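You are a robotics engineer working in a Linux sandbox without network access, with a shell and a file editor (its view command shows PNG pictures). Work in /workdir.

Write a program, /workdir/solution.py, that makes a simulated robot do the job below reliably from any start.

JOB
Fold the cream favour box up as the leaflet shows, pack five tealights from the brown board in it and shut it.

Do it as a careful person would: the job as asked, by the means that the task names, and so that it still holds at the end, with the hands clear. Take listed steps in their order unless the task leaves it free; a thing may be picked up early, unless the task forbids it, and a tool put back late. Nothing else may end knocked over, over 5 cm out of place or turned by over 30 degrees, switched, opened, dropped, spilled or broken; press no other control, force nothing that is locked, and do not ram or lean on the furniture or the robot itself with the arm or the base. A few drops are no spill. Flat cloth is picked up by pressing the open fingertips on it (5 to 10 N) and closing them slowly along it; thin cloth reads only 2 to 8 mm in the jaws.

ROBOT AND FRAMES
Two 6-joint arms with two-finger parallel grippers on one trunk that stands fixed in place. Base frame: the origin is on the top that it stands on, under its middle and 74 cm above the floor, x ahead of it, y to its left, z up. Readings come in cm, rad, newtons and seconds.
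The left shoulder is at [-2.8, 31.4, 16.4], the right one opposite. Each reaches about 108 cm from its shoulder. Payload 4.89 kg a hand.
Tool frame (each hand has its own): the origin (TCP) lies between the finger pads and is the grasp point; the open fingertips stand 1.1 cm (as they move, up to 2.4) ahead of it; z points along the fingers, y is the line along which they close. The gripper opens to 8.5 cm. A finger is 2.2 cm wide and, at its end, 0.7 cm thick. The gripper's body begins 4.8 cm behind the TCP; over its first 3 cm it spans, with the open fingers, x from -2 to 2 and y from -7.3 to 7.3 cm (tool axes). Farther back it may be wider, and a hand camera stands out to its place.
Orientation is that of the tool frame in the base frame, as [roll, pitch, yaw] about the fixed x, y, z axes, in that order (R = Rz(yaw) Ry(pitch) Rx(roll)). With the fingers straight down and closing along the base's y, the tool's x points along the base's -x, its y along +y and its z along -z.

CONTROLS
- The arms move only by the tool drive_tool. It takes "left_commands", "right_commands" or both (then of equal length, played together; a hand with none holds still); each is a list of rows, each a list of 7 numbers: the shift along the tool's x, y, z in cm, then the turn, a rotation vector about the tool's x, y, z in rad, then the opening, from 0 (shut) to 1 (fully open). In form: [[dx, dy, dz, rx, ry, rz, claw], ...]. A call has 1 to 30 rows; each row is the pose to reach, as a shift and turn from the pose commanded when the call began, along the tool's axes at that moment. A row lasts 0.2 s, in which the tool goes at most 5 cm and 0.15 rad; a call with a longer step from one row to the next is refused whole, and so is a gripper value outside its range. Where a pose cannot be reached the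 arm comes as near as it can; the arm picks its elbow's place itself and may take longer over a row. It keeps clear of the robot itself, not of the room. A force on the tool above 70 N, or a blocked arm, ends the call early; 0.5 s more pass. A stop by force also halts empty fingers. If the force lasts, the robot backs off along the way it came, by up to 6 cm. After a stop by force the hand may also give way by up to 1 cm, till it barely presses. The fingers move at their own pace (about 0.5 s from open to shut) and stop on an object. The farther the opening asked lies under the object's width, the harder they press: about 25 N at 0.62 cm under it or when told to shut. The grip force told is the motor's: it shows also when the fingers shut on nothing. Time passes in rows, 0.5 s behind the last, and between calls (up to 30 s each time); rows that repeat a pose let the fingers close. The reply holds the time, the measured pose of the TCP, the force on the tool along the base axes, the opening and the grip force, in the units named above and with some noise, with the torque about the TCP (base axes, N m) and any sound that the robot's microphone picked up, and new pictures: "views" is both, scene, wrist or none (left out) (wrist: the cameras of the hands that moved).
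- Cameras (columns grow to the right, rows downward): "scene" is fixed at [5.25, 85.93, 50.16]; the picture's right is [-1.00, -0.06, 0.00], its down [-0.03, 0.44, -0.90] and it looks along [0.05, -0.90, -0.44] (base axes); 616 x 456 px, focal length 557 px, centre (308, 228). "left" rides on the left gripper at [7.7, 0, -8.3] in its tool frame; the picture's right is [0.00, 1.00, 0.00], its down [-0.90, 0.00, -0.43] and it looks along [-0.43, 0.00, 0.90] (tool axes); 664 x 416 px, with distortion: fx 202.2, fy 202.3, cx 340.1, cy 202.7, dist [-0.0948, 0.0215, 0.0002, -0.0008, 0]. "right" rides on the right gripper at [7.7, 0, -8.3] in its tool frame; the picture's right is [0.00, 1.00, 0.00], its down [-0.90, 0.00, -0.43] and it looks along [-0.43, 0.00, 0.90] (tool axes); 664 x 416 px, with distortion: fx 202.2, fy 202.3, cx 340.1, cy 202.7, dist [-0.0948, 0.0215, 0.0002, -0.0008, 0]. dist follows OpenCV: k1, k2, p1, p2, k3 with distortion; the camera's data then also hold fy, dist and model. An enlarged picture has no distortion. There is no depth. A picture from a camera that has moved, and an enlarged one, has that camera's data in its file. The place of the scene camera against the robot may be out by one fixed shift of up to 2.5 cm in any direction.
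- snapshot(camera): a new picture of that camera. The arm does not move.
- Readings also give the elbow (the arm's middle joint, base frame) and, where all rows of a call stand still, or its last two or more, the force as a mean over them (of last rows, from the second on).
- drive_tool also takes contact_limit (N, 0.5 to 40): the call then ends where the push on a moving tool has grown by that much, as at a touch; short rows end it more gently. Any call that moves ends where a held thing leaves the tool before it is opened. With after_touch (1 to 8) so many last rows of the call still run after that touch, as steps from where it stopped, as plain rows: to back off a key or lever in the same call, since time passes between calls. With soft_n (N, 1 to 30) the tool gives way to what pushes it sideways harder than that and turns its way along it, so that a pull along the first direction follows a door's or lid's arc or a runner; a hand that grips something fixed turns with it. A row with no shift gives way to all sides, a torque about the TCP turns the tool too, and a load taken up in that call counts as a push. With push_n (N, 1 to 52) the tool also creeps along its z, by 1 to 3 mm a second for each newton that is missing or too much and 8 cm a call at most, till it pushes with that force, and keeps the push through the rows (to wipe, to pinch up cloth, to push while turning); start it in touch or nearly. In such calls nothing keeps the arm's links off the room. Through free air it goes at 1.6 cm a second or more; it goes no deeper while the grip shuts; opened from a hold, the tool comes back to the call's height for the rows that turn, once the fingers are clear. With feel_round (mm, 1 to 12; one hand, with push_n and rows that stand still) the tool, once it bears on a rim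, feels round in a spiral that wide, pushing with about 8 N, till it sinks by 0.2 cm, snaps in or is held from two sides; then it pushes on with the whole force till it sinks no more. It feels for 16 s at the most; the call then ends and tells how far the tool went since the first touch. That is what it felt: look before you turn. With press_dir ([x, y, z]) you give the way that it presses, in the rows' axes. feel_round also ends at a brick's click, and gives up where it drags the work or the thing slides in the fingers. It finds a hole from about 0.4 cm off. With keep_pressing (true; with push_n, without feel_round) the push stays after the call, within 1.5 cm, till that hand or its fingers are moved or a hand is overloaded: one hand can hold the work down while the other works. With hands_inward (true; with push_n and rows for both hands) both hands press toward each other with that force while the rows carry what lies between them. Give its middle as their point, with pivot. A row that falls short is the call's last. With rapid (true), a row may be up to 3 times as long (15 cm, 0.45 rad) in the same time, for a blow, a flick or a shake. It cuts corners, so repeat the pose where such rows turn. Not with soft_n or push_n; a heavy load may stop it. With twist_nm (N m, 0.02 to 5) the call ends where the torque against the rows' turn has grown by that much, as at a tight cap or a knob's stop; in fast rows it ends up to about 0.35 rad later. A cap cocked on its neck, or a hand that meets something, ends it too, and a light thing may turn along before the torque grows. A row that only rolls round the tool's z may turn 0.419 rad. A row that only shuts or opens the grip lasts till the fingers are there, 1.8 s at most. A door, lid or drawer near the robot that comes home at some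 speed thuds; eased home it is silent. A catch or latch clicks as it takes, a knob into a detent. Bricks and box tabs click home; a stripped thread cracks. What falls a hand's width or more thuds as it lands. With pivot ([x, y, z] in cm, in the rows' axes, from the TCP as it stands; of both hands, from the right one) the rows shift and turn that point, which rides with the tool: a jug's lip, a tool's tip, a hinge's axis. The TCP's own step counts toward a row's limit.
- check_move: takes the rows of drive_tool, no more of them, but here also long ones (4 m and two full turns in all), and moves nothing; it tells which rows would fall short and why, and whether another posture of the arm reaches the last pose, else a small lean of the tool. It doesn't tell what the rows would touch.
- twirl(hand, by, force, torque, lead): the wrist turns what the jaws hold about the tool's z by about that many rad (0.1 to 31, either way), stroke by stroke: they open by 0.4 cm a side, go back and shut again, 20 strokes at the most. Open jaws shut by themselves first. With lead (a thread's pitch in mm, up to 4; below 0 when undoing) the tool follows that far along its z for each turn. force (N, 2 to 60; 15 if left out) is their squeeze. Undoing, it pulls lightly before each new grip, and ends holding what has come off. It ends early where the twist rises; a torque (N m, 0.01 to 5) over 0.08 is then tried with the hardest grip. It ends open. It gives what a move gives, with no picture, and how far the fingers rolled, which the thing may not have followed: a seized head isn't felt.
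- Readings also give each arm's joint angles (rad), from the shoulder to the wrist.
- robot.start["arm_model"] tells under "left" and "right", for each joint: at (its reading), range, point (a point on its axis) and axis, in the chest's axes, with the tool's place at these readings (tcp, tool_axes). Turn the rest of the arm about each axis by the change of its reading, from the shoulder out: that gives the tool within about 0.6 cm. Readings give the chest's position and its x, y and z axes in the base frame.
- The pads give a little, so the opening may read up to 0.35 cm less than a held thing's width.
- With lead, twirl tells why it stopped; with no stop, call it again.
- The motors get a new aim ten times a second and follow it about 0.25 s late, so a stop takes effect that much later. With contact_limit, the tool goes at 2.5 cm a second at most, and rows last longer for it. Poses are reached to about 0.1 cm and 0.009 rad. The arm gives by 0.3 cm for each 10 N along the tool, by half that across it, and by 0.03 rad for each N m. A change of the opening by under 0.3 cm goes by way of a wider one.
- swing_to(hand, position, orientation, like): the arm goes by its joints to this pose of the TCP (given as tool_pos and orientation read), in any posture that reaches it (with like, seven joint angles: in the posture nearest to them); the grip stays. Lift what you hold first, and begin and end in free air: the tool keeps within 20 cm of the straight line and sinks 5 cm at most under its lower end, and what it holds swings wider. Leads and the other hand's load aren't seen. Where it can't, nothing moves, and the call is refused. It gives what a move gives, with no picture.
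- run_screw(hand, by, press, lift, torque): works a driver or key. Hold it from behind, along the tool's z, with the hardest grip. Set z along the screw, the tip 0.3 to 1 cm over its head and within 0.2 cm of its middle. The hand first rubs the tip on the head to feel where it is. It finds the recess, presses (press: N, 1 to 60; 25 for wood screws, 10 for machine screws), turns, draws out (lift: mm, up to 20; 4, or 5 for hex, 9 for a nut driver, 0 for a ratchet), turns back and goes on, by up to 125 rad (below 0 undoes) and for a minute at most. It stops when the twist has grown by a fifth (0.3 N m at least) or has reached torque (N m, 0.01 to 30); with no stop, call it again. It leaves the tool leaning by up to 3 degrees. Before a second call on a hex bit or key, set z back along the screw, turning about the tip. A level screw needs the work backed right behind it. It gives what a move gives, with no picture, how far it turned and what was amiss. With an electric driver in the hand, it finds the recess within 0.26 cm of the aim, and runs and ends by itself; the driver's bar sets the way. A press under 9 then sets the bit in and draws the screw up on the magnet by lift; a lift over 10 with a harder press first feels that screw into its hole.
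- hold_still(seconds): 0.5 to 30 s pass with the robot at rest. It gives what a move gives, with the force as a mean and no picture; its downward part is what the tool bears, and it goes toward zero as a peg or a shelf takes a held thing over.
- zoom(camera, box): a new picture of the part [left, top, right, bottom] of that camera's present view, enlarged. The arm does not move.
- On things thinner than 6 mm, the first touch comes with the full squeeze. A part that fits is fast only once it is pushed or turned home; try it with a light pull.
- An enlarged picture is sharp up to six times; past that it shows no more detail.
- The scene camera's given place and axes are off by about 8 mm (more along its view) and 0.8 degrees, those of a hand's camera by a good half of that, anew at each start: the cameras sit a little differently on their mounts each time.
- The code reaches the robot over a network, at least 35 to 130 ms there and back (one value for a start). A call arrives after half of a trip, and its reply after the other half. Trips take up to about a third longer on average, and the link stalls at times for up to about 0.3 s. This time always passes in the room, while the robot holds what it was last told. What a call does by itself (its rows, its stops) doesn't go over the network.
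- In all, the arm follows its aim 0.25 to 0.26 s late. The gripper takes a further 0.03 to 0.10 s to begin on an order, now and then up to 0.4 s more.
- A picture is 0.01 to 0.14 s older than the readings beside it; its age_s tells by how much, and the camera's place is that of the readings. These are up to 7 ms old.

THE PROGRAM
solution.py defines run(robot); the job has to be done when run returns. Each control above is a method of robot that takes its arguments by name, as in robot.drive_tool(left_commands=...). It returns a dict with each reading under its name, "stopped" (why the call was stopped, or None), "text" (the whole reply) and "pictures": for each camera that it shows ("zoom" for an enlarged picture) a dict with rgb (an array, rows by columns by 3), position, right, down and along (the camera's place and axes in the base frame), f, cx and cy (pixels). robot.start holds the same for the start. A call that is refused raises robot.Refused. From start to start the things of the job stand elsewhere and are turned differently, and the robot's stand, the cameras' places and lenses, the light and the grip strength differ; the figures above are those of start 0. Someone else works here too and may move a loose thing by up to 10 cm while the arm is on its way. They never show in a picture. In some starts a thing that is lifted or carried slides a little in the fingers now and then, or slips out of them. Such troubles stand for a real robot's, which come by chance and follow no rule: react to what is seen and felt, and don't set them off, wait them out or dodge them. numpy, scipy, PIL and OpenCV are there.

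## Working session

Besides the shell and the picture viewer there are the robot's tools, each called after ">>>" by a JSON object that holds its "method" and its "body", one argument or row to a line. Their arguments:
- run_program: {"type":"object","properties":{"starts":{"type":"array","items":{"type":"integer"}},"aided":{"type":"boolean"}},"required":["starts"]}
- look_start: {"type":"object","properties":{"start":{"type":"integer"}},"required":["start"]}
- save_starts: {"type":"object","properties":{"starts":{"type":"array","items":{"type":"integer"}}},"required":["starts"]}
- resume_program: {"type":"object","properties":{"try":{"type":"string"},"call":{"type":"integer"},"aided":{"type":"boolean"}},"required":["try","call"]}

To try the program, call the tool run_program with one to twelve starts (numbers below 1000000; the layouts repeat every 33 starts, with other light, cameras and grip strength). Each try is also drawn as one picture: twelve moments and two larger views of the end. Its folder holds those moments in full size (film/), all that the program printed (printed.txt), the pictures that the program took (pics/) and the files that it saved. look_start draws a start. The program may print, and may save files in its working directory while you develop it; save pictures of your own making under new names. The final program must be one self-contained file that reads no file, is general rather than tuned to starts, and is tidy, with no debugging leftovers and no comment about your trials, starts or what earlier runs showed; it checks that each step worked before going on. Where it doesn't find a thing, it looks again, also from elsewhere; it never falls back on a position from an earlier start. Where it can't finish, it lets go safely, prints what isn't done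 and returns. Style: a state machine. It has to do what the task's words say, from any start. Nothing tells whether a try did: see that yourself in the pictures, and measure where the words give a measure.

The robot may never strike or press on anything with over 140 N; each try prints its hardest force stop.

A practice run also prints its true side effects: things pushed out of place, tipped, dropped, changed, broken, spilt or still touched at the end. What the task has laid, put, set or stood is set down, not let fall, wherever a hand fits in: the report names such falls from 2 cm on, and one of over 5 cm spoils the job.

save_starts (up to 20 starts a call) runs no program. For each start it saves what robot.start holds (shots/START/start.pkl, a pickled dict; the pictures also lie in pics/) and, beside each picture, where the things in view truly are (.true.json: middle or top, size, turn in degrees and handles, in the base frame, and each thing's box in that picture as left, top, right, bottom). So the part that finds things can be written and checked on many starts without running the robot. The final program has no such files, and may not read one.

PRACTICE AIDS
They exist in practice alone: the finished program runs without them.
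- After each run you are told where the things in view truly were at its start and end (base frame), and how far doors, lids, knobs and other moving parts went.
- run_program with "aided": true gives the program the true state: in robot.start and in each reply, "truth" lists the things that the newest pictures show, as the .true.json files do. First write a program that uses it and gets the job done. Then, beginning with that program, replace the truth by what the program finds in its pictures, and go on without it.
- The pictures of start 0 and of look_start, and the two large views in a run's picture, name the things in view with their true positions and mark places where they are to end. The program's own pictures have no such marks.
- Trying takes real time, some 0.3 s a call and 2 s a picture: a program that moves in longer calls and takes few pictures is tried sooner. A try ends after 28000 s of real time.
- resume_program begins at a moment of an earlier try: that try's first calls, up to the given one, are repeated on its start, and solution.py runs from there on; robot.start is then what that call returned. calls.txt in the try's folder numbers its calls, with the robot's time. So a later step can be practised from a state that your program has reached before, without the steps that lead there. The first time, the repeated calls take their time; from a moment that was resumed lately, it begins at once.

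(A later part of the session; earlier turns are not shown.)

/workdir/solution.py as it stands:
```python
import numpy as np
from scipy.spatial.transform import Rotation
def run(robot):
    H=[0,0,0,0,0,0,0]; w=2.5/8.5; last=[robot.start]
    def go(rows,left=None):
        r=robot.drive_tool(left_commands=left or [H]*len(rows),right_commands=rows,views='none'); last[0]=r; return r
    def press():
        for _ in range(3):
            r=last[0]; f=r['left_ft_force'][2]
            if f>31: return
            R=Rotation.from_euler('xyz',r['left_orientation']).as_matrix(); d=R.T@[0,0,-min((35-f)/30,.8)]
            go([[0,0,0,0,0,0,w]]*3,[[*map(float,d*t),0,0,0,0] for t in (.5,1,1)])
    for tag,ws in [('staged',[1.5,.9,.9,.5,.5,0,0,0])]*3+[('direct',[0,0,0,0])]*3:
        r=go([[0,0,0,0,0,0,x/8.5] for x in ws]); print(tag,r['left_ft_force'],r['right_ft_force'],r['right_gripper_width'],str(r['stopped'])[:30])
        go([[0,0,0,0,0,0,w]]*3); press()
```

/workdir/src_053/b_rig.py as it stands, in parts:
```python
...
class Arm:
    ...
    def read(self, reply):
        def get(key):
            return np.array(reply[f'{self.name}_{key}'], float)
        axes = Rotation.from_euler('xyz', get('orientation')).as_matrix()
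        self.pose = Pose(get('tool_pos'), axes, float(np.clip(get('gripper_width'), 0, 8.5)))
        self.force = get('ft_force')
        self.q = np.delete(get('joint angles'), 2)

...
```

```bash
cd /workdir && cat src/c_see.py src/c_eyes.py
```

```text
# ---------------------------------------------------------------- reading pictures

GRIPPER_OUTLINE = np.array([(322, 224), (362, 224), (368, 262), (580, 416), (104, 416), (316, 262)])


class View:
    """A hand camera's picture. Each colour is a layer: 1 on it, -1 off it, 0 where the robot hides things."""

    def __init__(self, picture, arm, robot_parts):
        self.arm, self.picture = arm, picture
        self.axes = np.array([picture[key] for key in ('right', 'down', 'along')]).T
        r, g, b = np.moveaxis(100 * np.log(picture['rgb'].astype('f') + 6), -1, 0)
        self.sharp = np.dstack([(r + g + b) / 3, (r + g) / 2 - b, r - g])
        soft = cv2.GaussianBlur(self.sharp, (0, 0), 1)
        light = soft[..., 0] - np.percentile(soft[..., 0], 90)
        if arm.white is None:
            bright = soft[light > -25]
            counts, levels = np.histogram(bright[:, 1], 80, (-20, 20))
            arm.white = np.median(bright[abs(bright[:, 1] - levels[ndimage.gaussian_filter(counts, 2).argmax()]) < 2], 0)
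        yellow, red = soft[..., 1] - arm.white[1], soft[..., 2] - arm.white[2]
        purple, brown = (yellow < -14) & (red > 6), (yellow > 12) & (red > 4 + .42 * yellow)
        hidden = np.uint8((light < -125) & (yellow < 9) | (yellow < -7) & ~ndimage.binary_dilation(purple, iterations=3))
        hidden, robot = cv2.morphologyEx(hidden, cv2.MORPH_OPEN, np.ones((3, 3))), np.zeros_like(hidden)
        cv2.fillPoly(robot, [GRIPPER_OUTLINE], int(arm.pose.w < 1))
        for spheres, radii in robot_parts:
            for (u, v), size in zip(self.pixels(spheres), .7 * radii / norm(spheres - self.origin())):
                if size < .8:
                    cv2.circle(robot, (int(u), int(v)), int(picture['f'] * size), 1, -1)
        seen = 1 - cv2.dilate(hidden | robot, np.ones((5, 5))).astype('f')
        cream = np.where(brown, -1, np.clip((yellow - 4.5 + np.minimum(light + 25, 0) / 12) / 2, -1, 1))
        self.layers = {name: (seen * layer).astype('f') for name, layer in dict(
            seen=1, cream=cream * ~purple, brown=2. * brown - 1 + purple, purple=2. * purple - 1).items()}

    def origin(self):
        return self.picture['position'] + self.axes @ self.arm.camera_error[:3]

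    def pixels(self, points):
        picture, (k1, k2, p1, p2, _) = self.picture, self.picture['dist']
        rays = (points - self.origin()) @ (self.axes @ rot(self.arm.camera_error[3:], norm(self.arm.camera_error[3:])))
        depth = np.maximum(rays[..., 2], .3 * norm(rays[..., :2]) + 1e-6)
        x, y = rays[..., 0] / depth, rays[..., 1] / depth
        r2 = x * x + y * y
        scale = 1 + r2 * (k1 + k2 * r2) + 2 * (p1 * y + p2 * x)
        return vec(picture['f'] * (x * scale + p2 * r2) + picture['cx'], picture['fy'] * (y * scale + p1 * r2) + picture['cy'])

    def colour(self, name, points):
        return sample(self.layers[name], self.pixels(points))

    def edge_strength(self, points, directions, lines, reach):
        """Look across edges for a sharp step or, where lines is set, a dark line. Returns the pixels,
        the pixel shift of one step across, and the strength at each step within reach."""
        at = self.pixels(points)
        along = self.pixels(points + .1 * directions) - at
        size = np.maximum(.5, .08 * self.picture['f'] / norm(points - self.origin()))[:, None]
        across = unit(along)[:, ::-1] * [1, -1] * size
        line = at[:, None] + np.arange(-reach - 6, reach + 7)[:, None] * across[:, None]
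        profile = sum(sample(self.sharp, line + k * along[:, None]) for k in (-3, -1, 1, 3))[..., :2] / [-90, 24]

        def near(k):
            return profile[:, 6 + k:profile.shape[1] - 6 + k]
        step = np.maximum(abs(near(2) - near(-2)) - .35 * abs(near(6) - near(-6)), 0)
        ridge = np.maximum(near(0) - (near(3) + near(-3)) / 2, 0)
        strength = np.where(lines[:, None], ridge.sum(-1), 1.4 * step.sum(-1))
        seen = sample(self.layers['seen'], line[:, reach + 2:reach + 11:4]).min(1) > .99
        return at, across, strength, seen & (norm(along) > .4 * size[:, 0])


def sample(image, pixels):
    flat = pixels.reshape(-1, 2).astype('f')
    rows = np.resize(flat, (len(flat) // 256 + 1, 256, 2))
    values = cv2.remap(image, rows, None, cv2.INTER_LINEAR)
    return values.reshape(-1, *image.shape[2:])[:len(flat)].reshape(pixels.shape[:-1] + image.shape[2:])


def grid(xs, ys, z=0.):
    return vec(*np.meshgrid(xs, ys), z).reshape(-1, 3)


class Pattern:
    """Points of a thing that have a colour (sign 1) or lack it (sign -1). A miss counts strictness times."""

    def __init__(self, colour, inside, outside=np.zeros((0, 3)), strictness=1):
        self.colour, self.points, self.strictness = colour, np.r_[inside, outside], strictness
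        self.signs = np.r_[np.ones(len(inside)), -np.ones(len(outside)) * len(inside) / max(len(outside), 1)] / len(inside)

    def values(self, views, places):
        world = to_world(places, self.points)
        return np.concatenate([view.colour(self.colour, world) * self.signs for view in views], -1) / len(views)

    def score(self, views, places, lenient=False):
        values = self.values(views, places)
        return (values if lenient else np.minimum(values, self.strictness * values)).sum(-1)

    def agreement(self, views, place):
        """How much of the pattern is in sight, and how well that part agrees (-1 to 1)."""
        values = self.values(views, place)
        return abs(values).sum() / abs(self.signs).sum(), values.sum() / (abs(values).sum() + 1e-6)

    def locate(self, views, middle, span, rng, first=1500):
        """The best place within a span: the most promising of many random ones are searched around."""
        def around(place, near):
            near = np.minimum(span, near)
            return search(lambda places, _: self.score(views, places), place - near, place + near, rng, [400] * 4)
        places = rng.uniform(np.subtract(middle, span), np.add(middle, span), (first, 3))
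        promise = np.concatenate([self.score(views, part, True) for part in np.array_split(places, first // 400)])
        found = [around(place, [6, 6, 20]) for place in places[np.argsort(-promise)[:first // 1500]]]
        return around(max(found, key=lambda result: result[0])[1], [2, 2, 6])[1]


def leaflet_pattern():
    def face(points):
        return vec(points[:, 0], points[:, 1] * .551 - LEAFLET[1], points[:, 1] * .834)
    drawings = [(x, y) for y in (14.7, 23.5) for x in (-15.2, -5, 5.1)] + [(15.2, 24)]
    inside = [grid([x - 2, x, x + 2], [y - 1, y + 1]) for x, y in drawings]
    inside += [grid([x - 3, x, x + 3], [4.4, 7]) for x in (-10.3, 10.1)]
    paper = [grid([-19, -17, -3.5, 0, 4, 16.5, 19], [3, 7]), grid(np.arange(-18, 19, 4), [10.4, 19.2, 27.7]),
             grid([12, 15, 18], [13, 16])]
    return Pattern('cream', face(np.concatenate(inside)), face(np.concatenate(paper)), 3)


def board_pattern():
    rim = [vec(*along(rect(-8.5 - d, 8.5 + d, -12 - d, 12 + d), 2.5).T, BOARD[2]) for d in (-.8, -2, .4, 1.6)]
    return Pattern('brown', np.r_[rim[0], rim[1]], np.r_[rim[2], rim[3]])


def find_lights(views, middle, half, height):
    """Tealights within half of a point, as purple discs on a map of the level of their middles."""
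    offsets = np.arange(-half, half, .15)
    points = vec(*np.meshgrid(offsets + middle[0], offsets + middle[1]), height)
    purple = [view.colour('purple', points) for view in views]
    purple = sum(purple) / np.maximum(sum(abs(layer) for layer in purple), 1)
    radius = .15 * norm(vec(*np.mgrid[-18:19, -18:19]))
    disc = np.clip(2.2 - radius, 0, .8) - .15 * (abs(radius - 2.45) < .25)
    response, found = cv2.filter2D(purple, -1, disc / disc[disc > 0].sum(), borderType=cv2.BORDER_CONSTANT), []
    while response.max() > .4:
        peak = points[np.unravel_index(response.argmax(), response.shape)]
        distance = norm(points - peak)
        weights = np.maximum(response - response.max() + .1, 0) * (distance < 1.2)
        found.append(np.tensordot(weights, points, 2) / weights.sum())
        response[distance < 3.3] = -1
    return np.reshape(found, (-1, 3))


def find_table(views):
    """The table's middle. Its front edge is the nearest long line where the pictures turn dark."""
    def drops(points, out):
        def light(view, step):
            return sample(view.sharp, view.pixels(points + step * out))[..., 0]
        return sum(np.clip(light(view, -1) - light(view, 1) - 15, 0, 40) * (view.colour('brown', points + out) < .5)
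                   for view in views).sum(0)

    xs, ys = np.arange(15, 80, .5), np.arange(-9, 9, .5)
    ahead = drops(vec(*np.meshgrid(xs, np.arange(-55, 56, 2)), 0), X)
    first = np.argmax(ahead > .5 * ahead.max())
    front = xs[first + ahead[first:first + 5].argmax()]
    lines = vec(*np.meshgrid(ys, front - np.arange(2, 20))[::-1], 0)
    return np.array([front - TABLE[0], ys[sum(drops(lines + side * TABLE[1] * Y, side * Y) for side in (-1, 1)).argmax()]])


class BoxModel:
    """The box's edges and faces, and how they fit some views."""

    def __init__(self):
        self.names = list(PANELS)
        self.borders = np.zeros((len(PANELS), max(len(panel.outline) for panel in PANELS.values()), 3))
        rows = []
        for i, panel in enumerate(PANELS.values()):
            corners = vec(*np.array(panel.outline).T, 0)
            for j, (a, b) in enumerate(zip(corners, np.roll(corners, -1, 0))):
                direction, n = unit(b - a), int(norm(b - a) / 1.1 + .3)
                out = cross(direction, Z) * np.sign(cross(direction, Z) @ (a - corners.mean(0)))
                self.borders[i, j] = *out[:2], -out @ a
                rows += [(i, a + (b - a) * (k + .5) / n, direction, out) for k in range(n)]
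        self.owner, self.point, self.direction, self.out = map(np.array, zip(*rows))
        beyond = self.inside(self.point + .1 * self.out)
        self.hinge = np.where(beyond.any(0), np.maximum(beyond.argmax(0), self.owner), 0)
        self.fill = np.r_[grid(np.arange(-13.2, 14, 2.4), np.arange(-17.3, 28.5, 2.27), CARD / 2)]
        covered = self.inside(self.fill, .3)
        self.fill, self.fill_owner = self.fill[covered.any(0)], covered.argmax(0)[covered.any(0)]

    def inside(self, points, margin=0.):
        """For each panel, which of these points of the blank (or of its own list) lie in it."""
        return (points[..., :2] @ np.swapaxes(self.borders[..., :2], 1, 2) + self.borders[:, None, :, 2]
                + margin * norm(self.borders[:, None, :, :2]) <= 0).all(-1)

    def frames(self, place, state):
        """Each panel's turn and shift from the blank into the world."""
        frames = {None: (rot_z(place[2]), place * [1, 1, 0])}
        for name, panel in PANELS.items():
            (R, t), hinge = frames[panel.parent], panel.hinge + CARD / 2 * Z
            turn = R @ rot(vec(panel.out[1], -panel.out[0], 0), state[name]) if state.get(name) else R
            frames[name] = turn, t + (R - turn) @ hinge
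        return map(np.array, zip(*list(frames.values())[1:]))

    def pattern(self, state):
        R, t = self.frames(np.zeros(3), state)
        return Pattern('cream', thinned(apply(R[self.fill_owner], self.fill) + t[self.fill_owner]))

    def edges(self, view, place, state, reach):
        """The edge points in sight: their panels, their places on the blank, and what edge_strength finds."""
        R, t = self.frames(place, state)
        eyes = apply(np.swapaxes(R, 1, 2), view.origin() - t) - CARD / 2 * Z
        toward = unit(eyes[self.owner] - self.point)
        face, bend = np.sign(toward[:, 2:]), np.array([state.get(name, 0) for name in self.names])[self.hinge]
        lines = np.where(self.hinge > 0, abs(bend) < 15, (toward * self.out).sum(-1) > .25)
        local = self.point + CARD / 2 * (Z + face * (Z * ((self.hinge > 0) | ~lines)[:, None]
                                                     - self.out * np.clip(bend / 90, -1, 1)[:, None]))
        world = apply(R[self.owner], local) + t[self.owner]
        rays = (world - view.origin()) @ R
        share = -eyes[:, 2:] / np.where(abs(rays[..., 2]) < 1e-6, 1e-6, rays[..., 2])
        blocked = self.inside(eyes[:, None] + share[..., None] * rays) & (share > 0) & ((1 - share) * norm(rays) > .1)
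        blocked[self.owner, np.arange(len(world))] = False
        rows = ~blocked.any(0)
        *found, seen = view.edge_strength(world[rows], apply(R[self.owner], self.direction)[rows], lines[rows], reach)
        return [part[seen] for part in (self.owner[rows], self.hinge[rows], local[rows], *found)]

    def support(self, views, place, state):
        """Per panel, the evidence for this shape and the most that its edges in sight could give."""
        evidence, most = np.zeros((2, len(PANELS)))
        R, t = self.frames(place, state)
        for view in views:
            owner, hinge, _, _, _, strength = self.edges(view, place, state, 2)
            weight = np.where(hinge > 0, .25, 1)
            np.add.at(evidence, owner, weight * (np.minimum((strength * [.6, .9, 1, .9, .6]).max(1), .9) - .4))
            np.add.at(most, owner, weight * .5)
            cream = view.colour('cream', apply(R[self.fill_owner], self.fill) + t[self.fill_owner])
            np.add.at(evidence, self.fill_owner, np.minimum(cream, 0) * .7)
        return evidence, most

    def score(self, views, place, state):
        """The evidence for a shape, and how well its outline holds the card in sight."""
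        R, t = self.frames(place, state)
        total = self.support(views, place, state)[0].sum()
        for view in views:
            outline = np.int32(view.pixels(apply(R[self.owner], self.point) + t[self.owner]).round())
            covered = np.zeros_like(view.layers['cream'])
            for i in range(len(PANELS)):
                cv2.fillPoly(covered, [outline[self.owner == i]], 1)
            pixel_area = (view.origin()[2] / view.picture['f']) ** 2
            total += .3 * pixel_area * (covered * (view.layers['cream'] - .3 * view.layers['seen'])).sum()
        return total

    def quality(self, views, place, state):
        """How much better the edges fit here than a little beside: about 0.7 if right and 0.1 if wrong."""
        evidence, most = np.sum(self.support(views, place, state), 1)
        beside = [self.support(views, place + step, state)[0].sum() for step in grid([-.5, .5], [-.5, .5])]
        return (evidence - np.mean(beside) + 3) / (most + 5)

    def refine(self, views, place, state, spreads, reaches=(10, 6, 3), arms=(), firmness=.5):
        """Fit the place, the panels' angles within their spreads, and these arms' cameras to the edges."""
        names = list(spreads)
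        start = np.r_[place, [state.get(name, 0) for name in names], np.zeros(6 * len(arms))]
        spread = np.r_[np.array([1, 1, 4]) / firmness, list(spreads.values()), ([.4] * 3 + [.5] * 3) * len(arms)]
        values = np.r_[start[:3 + len(names)], *(arm.camera_error for arm in arms)]

        def unpack(values):
            for arm, error in zip(arms, values[3 + len(names):].reshape(-1, 6)):
                arm.camera_error = error
            return values[:3], {**state, **dict(zip(names, values[3:]))}

        def misses(values):
            R, t = self.frames(*unpack(values))
            return np.concatenate([((view.pixels(apply(R[owner], local) + t[owner]) - at) * across).sum(-1)
                                   for view, owner, local, at, across in matches])

        for reach in reaches:
            matches, weights = [], []
            for view in views:
                owner, hinge, local, at, across, strength = self.edges(view, *unpack(values), reach)
                steps = np.arange(-reach, reach + 1)
                peak = (np.sqrt(strength) * np.exp(-.5 * (steps / reach) ** 2)).argmax(1)
                around = strength ** 2 * (abs(steps - steps[peak, None]) <= 2) + 1e-9
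                at = at + across * (around @ steps / around.sum(1))[:, None]
                matches.append((view, owner, local, at, across / norm(across)[:, None] ** 2))
                weights.append(np.clip(strength[np.arange(len(at)), peak] - .15, 0, .8) * np.where(hinge > 0, .3, 1))
            miss = misses(values)
            slopes = np.array([(misses(values + .01 * step) - miss) / .01 for step in np.eye(len(values))]).T
            change = 0 * values
            for scale in (reach, reach / 2, max(reach / 4, 1), 1):
                weight = .5 * np.concatenate(weights) / (1 + ((miss + slopes @ change) / scale) ** 2) ** 2
                change = -np.linalg.solve(slopes.T * weight @ slopes + np.diag(spread ** -2),
                                          slopes.T * weight @ miss + (values - start) / spread ** 2)
            values = values + change
        return unpack(values)

    def fit(self, views, place, state, worked):
        """The evidence, place and state that result from a guess. Panels that do not fit are tried at all angles."""
        fixed = LATCHED if LATCHED.items() <= state.items() else {}

        def refine(place, state, reaches):
            spreads = {name: 15 if name in worked else 3 for name in state if abs(state[name]) > 4 and name not in fixed}
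            return self.refine(views, place, {name: state[name] for name in [*spreads, *fixed]}, spreads, reaches)

        guess = state
        place, state = refine(place, state, (12, 7, 4))
        for _ in range(2):
            evidence, most = self.support(views, place, state)
            doubtful = [name for name, got, could in zip(PANELS, evidence, most)
                        if name in {*worked, *state} - {*fixed} and got < could * (.5 if name in worked else .1) - 1]
            before = state
            for name in doubtful:
                trials = [state] + [{**state, name: angle} for angle in range(-45 * ('ear' in name), 136, 5)]
                values = [self.score(views, place, trial) for trial in trials]
                values[0] += 1 if name in worked else 3
                state = trials[np.argmax(values)]
            if state is before:
                break
            place, state = refine(place, state, (6, 3))
        surprise = sum(min(abs(state.get(name, 0) - guess.get(name, 0)) / 10, 2) for name in PANELS)
        return self.score(views, place, state) - surprise, place, state

    def read(self, views, place, states, worked, rng):
        """The best fit from some guessed states, starting at a place and at wherever the card shows."""
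        starts = []
        for state in states:
            for start in (place, self.pattern(state).locate(views, place, [16, 16, 45], rng)):
                start = self.refine(views, start, state, {}, (12, 6))[0]
                starts.append((self.score(views, start, state), start, state))
        starts.sort(key=lambda start: -start[0])
        distinct = [start for i, start in enumerate(starts) if not any(
            start[2] is other[2] and norm(start[1] - other[1]) < .5 for other in starts[:i])]
        return max((self.fit(views, start, state, worked) for _, start, state in distinct[:3]), key=lambda fit: fit[0])


# ---------------------------------------------------------------- looking

class Eyes:
    """Keeps the room up to date from the hands' cameras."""

    def __init__(self, rig):
        self.rig, self.room, self.model = rig, rig.room, BoxModel()
        self.patterns = {'leaflet': leaflet_pattern(), 'board': board_pattern()}
        self.seen_state = {}

    def view(self, arm):
        picture = self.rig.call('snapshot', camera=arm.name)['pictures'][arm.name]
        mast = [(np.insert(np.linspace(a, b, 20), 1, 0, 1), radius) for a, b, radius in MAST]
        return View(picture, arm, [(arm.spheres()[:HAND], RADII[:HAND]), (self.rig.other(arm).spheres(), RADII), *mast])

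    def overview(self, roll, x):
        rig = self.rig
        for arm in sorted(rig.arms, key=lambda arm: -arm.side * arm.pose.p[1]):
            rig.travel(arm, Pose(vec(x, -18 * arm.side, 46), rot_z(roll * arm.side) @ frame(-Z, Y), 0.))
        return [self.view(arm) for arm in rig.arms]

    def anywhere(self, pattern, views):
        return pattern.locate(views, [*self.room.table, 0], [TABLE[0], 45, 180], self.rig.rng, 45000)

    def box_places(self, views):
        """Places that fit the card in sight, either way round, each with its score."""
        for state in self.guesses():
            pattern = self.model.pattern(state)
            found = self.anywhere(pattern, views)
            opposite = np.r_[to_world(found, 2 * pattern.points).mean(0)[:2], found[2] + 180]
            for place in (found, pattern.locate(views, opposite, [8, 8, 30], self.rig.rng, 3000)):
                as_before = 0 if self.room.box is None else 25 * cosd(place[2] - self.room.box[2])
                yield self.model.score(views, place, state) + as_before, place

    def survey(self, x):
        """Find everything from high over the table. Returns the views."""
        room = self.room
        ahead = self.overview(0, x)
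        views = ahead + self.overview(90, x)
        room.table = find_table(ahead)
        for name, pattern in self.patterns.items():
            place = self.anywhere(pattern, views)
            DEV.log('  found', name, place, np.round(pattern.agreement(views, place), 2))  #DEV
            share, agreement = pattern.agreement(views, place)
            if share < .15 or agreement < .6:
                raise Trouble(f'the {name} is not in sight')
            setattr(room, name, place)
        room.box = max(self.box_places(views), key=lambda option: option[0])[1]
        DEV.log('  found box', room.box)  #DEV
        lights = self.lights_near(views, room.table, TABLE[1])
        room.lights = lights[~room.in_box(lights) & (room.table_gap(lights) > -1)]
        return views

    def calibrate(self, views):
        """Two low views of the flat blank by a hand, turned opposite ways, show how its camera really sits."""
        room = self.room
        for arm in self.rig.arms:
            yaws = np.arange(0, 360, 30)
            for _ in range(2):
                pose = self.look_pose([arm], yaws, (22, 28, 34))[1]
                if pose:
                    self.go_look(arm, pose)
                    views = views + [self.view(arm)]
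                    yaws = np.degrees(np.arctan2(pose.R[1, 0], pose.R[0, 0])) + np.arange(-60, 61, 30)
        place = self.model.pattern({}).locate(views[-1:], room.box, [3, 3, 8], self.rig.rng)
        room.box = self.model.refine(views, place, {}, {}, (16, 12, 8, 5, 3, 3), self.rig.arms)[0]
        DEV.log('  calibrated', room.box, *[a.camera_error for a in self.rig.arms], np.round([self.model.quality([v], room.box, {}) for v in views], 2))  #DEV
        if min(self.model.quality([view], room.box, {}) for view in views[4:]) < .3:
            for arm in self.rig.arms:
                arm.camera_error = np.zeros(6)
            raise Trouble('the views of the blank do not agree')

    def target(self):
        return to_world(self.room.box, 3 * Y[None])[0]

    def look_pose(self, arms, yaws, heights):
        """The best arm and pose from which to see the box; the pose is None if there is none."""
        rig, best = self.rig, (0, None, None)
        for arm in arms:
            choices = np.array([(yaw, lean, height) for height in heights for yaw in yaws for lean in (0, -15, 15, -30)])
            yaw, lean, height = choices.T
            R = rot_z(yaw) @ frame(vec(0, sind(lean), -cosd(lean)), Y)
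            poses = Pose(self.target() - height[:, None] * R[..., 2] - 3 * R[..., 0], R, 0 * yaw)
            q, usable = inverse(arm.side, poses)
            costs = .06 * (height - heights[0]) + .03 * abs(lean) + .1 * abs(q - arm.q).max(1) + .4 * (arm is not arms[0])
            for i in np.argsort(costs):
                if usable[i] and 3 - costs[i] > best[0]:
                    pose = Pose(poses.p[i], R[i], 0.)
                    best = max(best, (min(rig.path_gap(arm, [pose]), 3) - costs[i], arm, pose), key=lambda option: option[0])
        return best[1:]

    def go_look(self, arm, pose):
        """Bring a hand to a pose, with the other arm out of its view."""
        rig = self.rig
        idle, spheres = rig.other(arm), rig.spheres_at(arm, [pose])[0]
        sight = np.array(chain(self.target(), pose.p, 5))
        if arm_gap(spheres, idle.spheres()).min() < 5 or gaps(idle.spheres()[ELBOW:], RADII[ELBOW:], sight, 0) < 14:
            rig.park(idle, spheres)
        rig.travel(arm, pose)

    def guesses(self):
        """States that the last piece of work may have left the box in."""
        room = self.room
        yield room.state
        for names, outcomes in ((FRONT, ((0, 0, 0), (20, 10, 40), (48, 52, 20), (48, 52, 60), (85, 70, 75))),
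                                (['back wall', 'lid'], ((0, 0), (12, 10), (28, 0), (31, -31), (52, 52), (75, 65), (88, 78)))):
            if room.worked & set(names):
                yield from ({**self.seen_state, **dict(zip(names, angles))} for angles in outcomes)

    def view_box(self, favourite):
        """Measure the box's place and folds from above. Returns the view."""
        rig, room, model = self.rig, self.room, self.model
        for yaws in ((0, 180, 20, -20, 160, 200), (60, 90, 120, 240, 270, 300)):
            arm, pose = self.look_pose([favourite, rig.other(favourite)], room.box[2] + np.array(yaws), (24, 29, 34))
            if not pose:
                continue
            self.go_look(arm, pose)
            views = [self.view(arm)]
            _, place, state = model.read(views, room.box, list(self.guesses()), room.worked, rig.rng)
            DEV.viewed(self, views, place, state)  #DEV
            if model.quality(views, place, state) > .35:
                if front_closed(state):
                    state.update(LATCHED)
                room.box, room.state, room.worked, self.seen_state = place, state, set(), state
                return views[0]
        raise Trouble('the box is not as expected')

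    def confirm_box(self, arms, tolerance):
        """Check from where the hands are that the box has not moved."""
        room, model = self.room, self.model
        views = [self.view(arm) for arm in arms]
        place = model.refine(views, room.box, room.state, {}, (10, 6, 3), firmness=2)[0]
        DEV.confirmed(self, views, place)  #DEV
        moved, room.box = norm((place - room.box) * [1, 1, .2]), place
        if moved > tolerance or model.quality(views, place, room.state) < .3:
            raise Trouble('the box has moved')

    def confirm_room(self, view):
        for name, pattern in self.patterns.items():
            share, agreement = pattern.agreement([view], getattr(self.room, name))
            DEV.log('  still', name, round(share, 2), round(agreement, 2))  #DEV
            if share > .4 and agreement < .4:
                raise Trouble(f'the {name} has moved')

    def lights_near(self, views, middle, half):
        """The middles of the tealights near a point, on the board or beside it."""
        lights = []
        for point in find_lights(views, middle, half, BOARD[2] + WAX_LEVEL):
            on_board = (abs(to_local(self.room.board, point[None])[0, :2]) < BOARD[:2]).all()
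            lights += [point] if on_board else list(find_lights(views, point, 4, WAX_LEVEL)[:1])
        return np.reshape(lights, (-1, 3)) + (LIGHT_HEIGHT / 2 - WAX_LEVEL) * Z

    def find_light(self, arm, expected, tolerance):
        """Where a tealight is, seen from close by."""
        lights = self.lights_near([self.view(arm)], expected, 6)
        DEV.lit(expected, lights)  #DEV
        lights = lights[norm(lights - expected) < tolerance]
        if not len(lights):
            raise Trouble('a tealight has moved')
        return lights[0]

    def packed_lights(self, view):
        """The tealights in the box, in its frame."""
        lights = find_lights([view], self.room.box, 13, CARD + WAX_LEVEL)
        return to_local(self.room.box, lights[self.room.in_box(lights)])[:, :2]
```

```bash
cd /workdir && cat > strip.sh <<'E'
#!/bin/bash
cd /workdir; python3 - "${1:-solution.py}" <<'P'
import sys
parts=[''.join(l for l in open(f'src/{n}.py') if '#DEV' not in l).strip('\n') for n in 'a_geom b_rig c_see c_eyes d_plan e_fold f_pack g_job'.split()]
open(sys.argv[1],'w').write('\n\n\n'.join(parts)+'\n')
P
python3 -m py_compile ${1:-solution.py}; grep -n DEV ${1:-solution.py}
E
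./strip.sh; wc solution.py; python3 -m pyflakes solution.py; python3 -m pycodestyle --max-line-length=140 solution.py 2>&1 | head; python3 - <<'E'
import ast,re,collections
src=open('/workdir/solution.py').read(); t=ast.parse(src)
words=collections.Counter(re.findall(r'[A-Za-z_]\w*',src))
defs=[n.name for n in ast.walk(t) if isinstance(n,(ast.FunctionDef,ast.ClassDef))]
print('unused defs',[d for d in defs if words[d]<2])
loads={n.id for n in ast.walk(t) if isinstance(n,ast.Name) and isinstance(n.ctx,ast.Load)}
print('unused globals',[x.id for n in t.body if isinstance(n,ast.Assign) for x in ast.walk(n) if isinstance(x,ast.Name) and isinstance(x.ctx,ast.Store) and x.id not in loads])
al={n.attr for n in ast.walk(t) if isinstance(n,ast.Attribute) and isinstance(n.ctx,ast.Load)}
print('unused attrs',{n.attr for n in ast.walk(t) if isinstance(n,ast.Attribute) and isinstance(n.ctx,ast.Store)}-al)
for f in ast.walk(t):
    if isinstance(f,ast.FunctionDef):
        L={n.id for n in ast.walk(f) if isinstance(n,ast.Name) and isinstance(n.ctx,ast.Load)}
        S={n.id for n in ast.walk(f) if isinstance(n,ast.Name) and isinstance(n.ctx,ast.Store)}|{a.arg for a in f.args.args}
        u=S-L-{'_','self'}
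        if u: print(f.name,u)
print('long',collections.Counter(min(len(l)//10*10,150) for l in src.split('\n') if len(l)>120))
E
```

```text
  2051  12647 104150 solution.py
python3.13: No module named pycodestyle
unused defs ['__call__']
unused globals []
unused attrs set()
clearance {'room', 'stances', 'floor', 'place', 'side'}
clearance {'floor'}
long Counter({120: 21, 130: 3, 140: 1})
python3.13: No module named pyflakes
```

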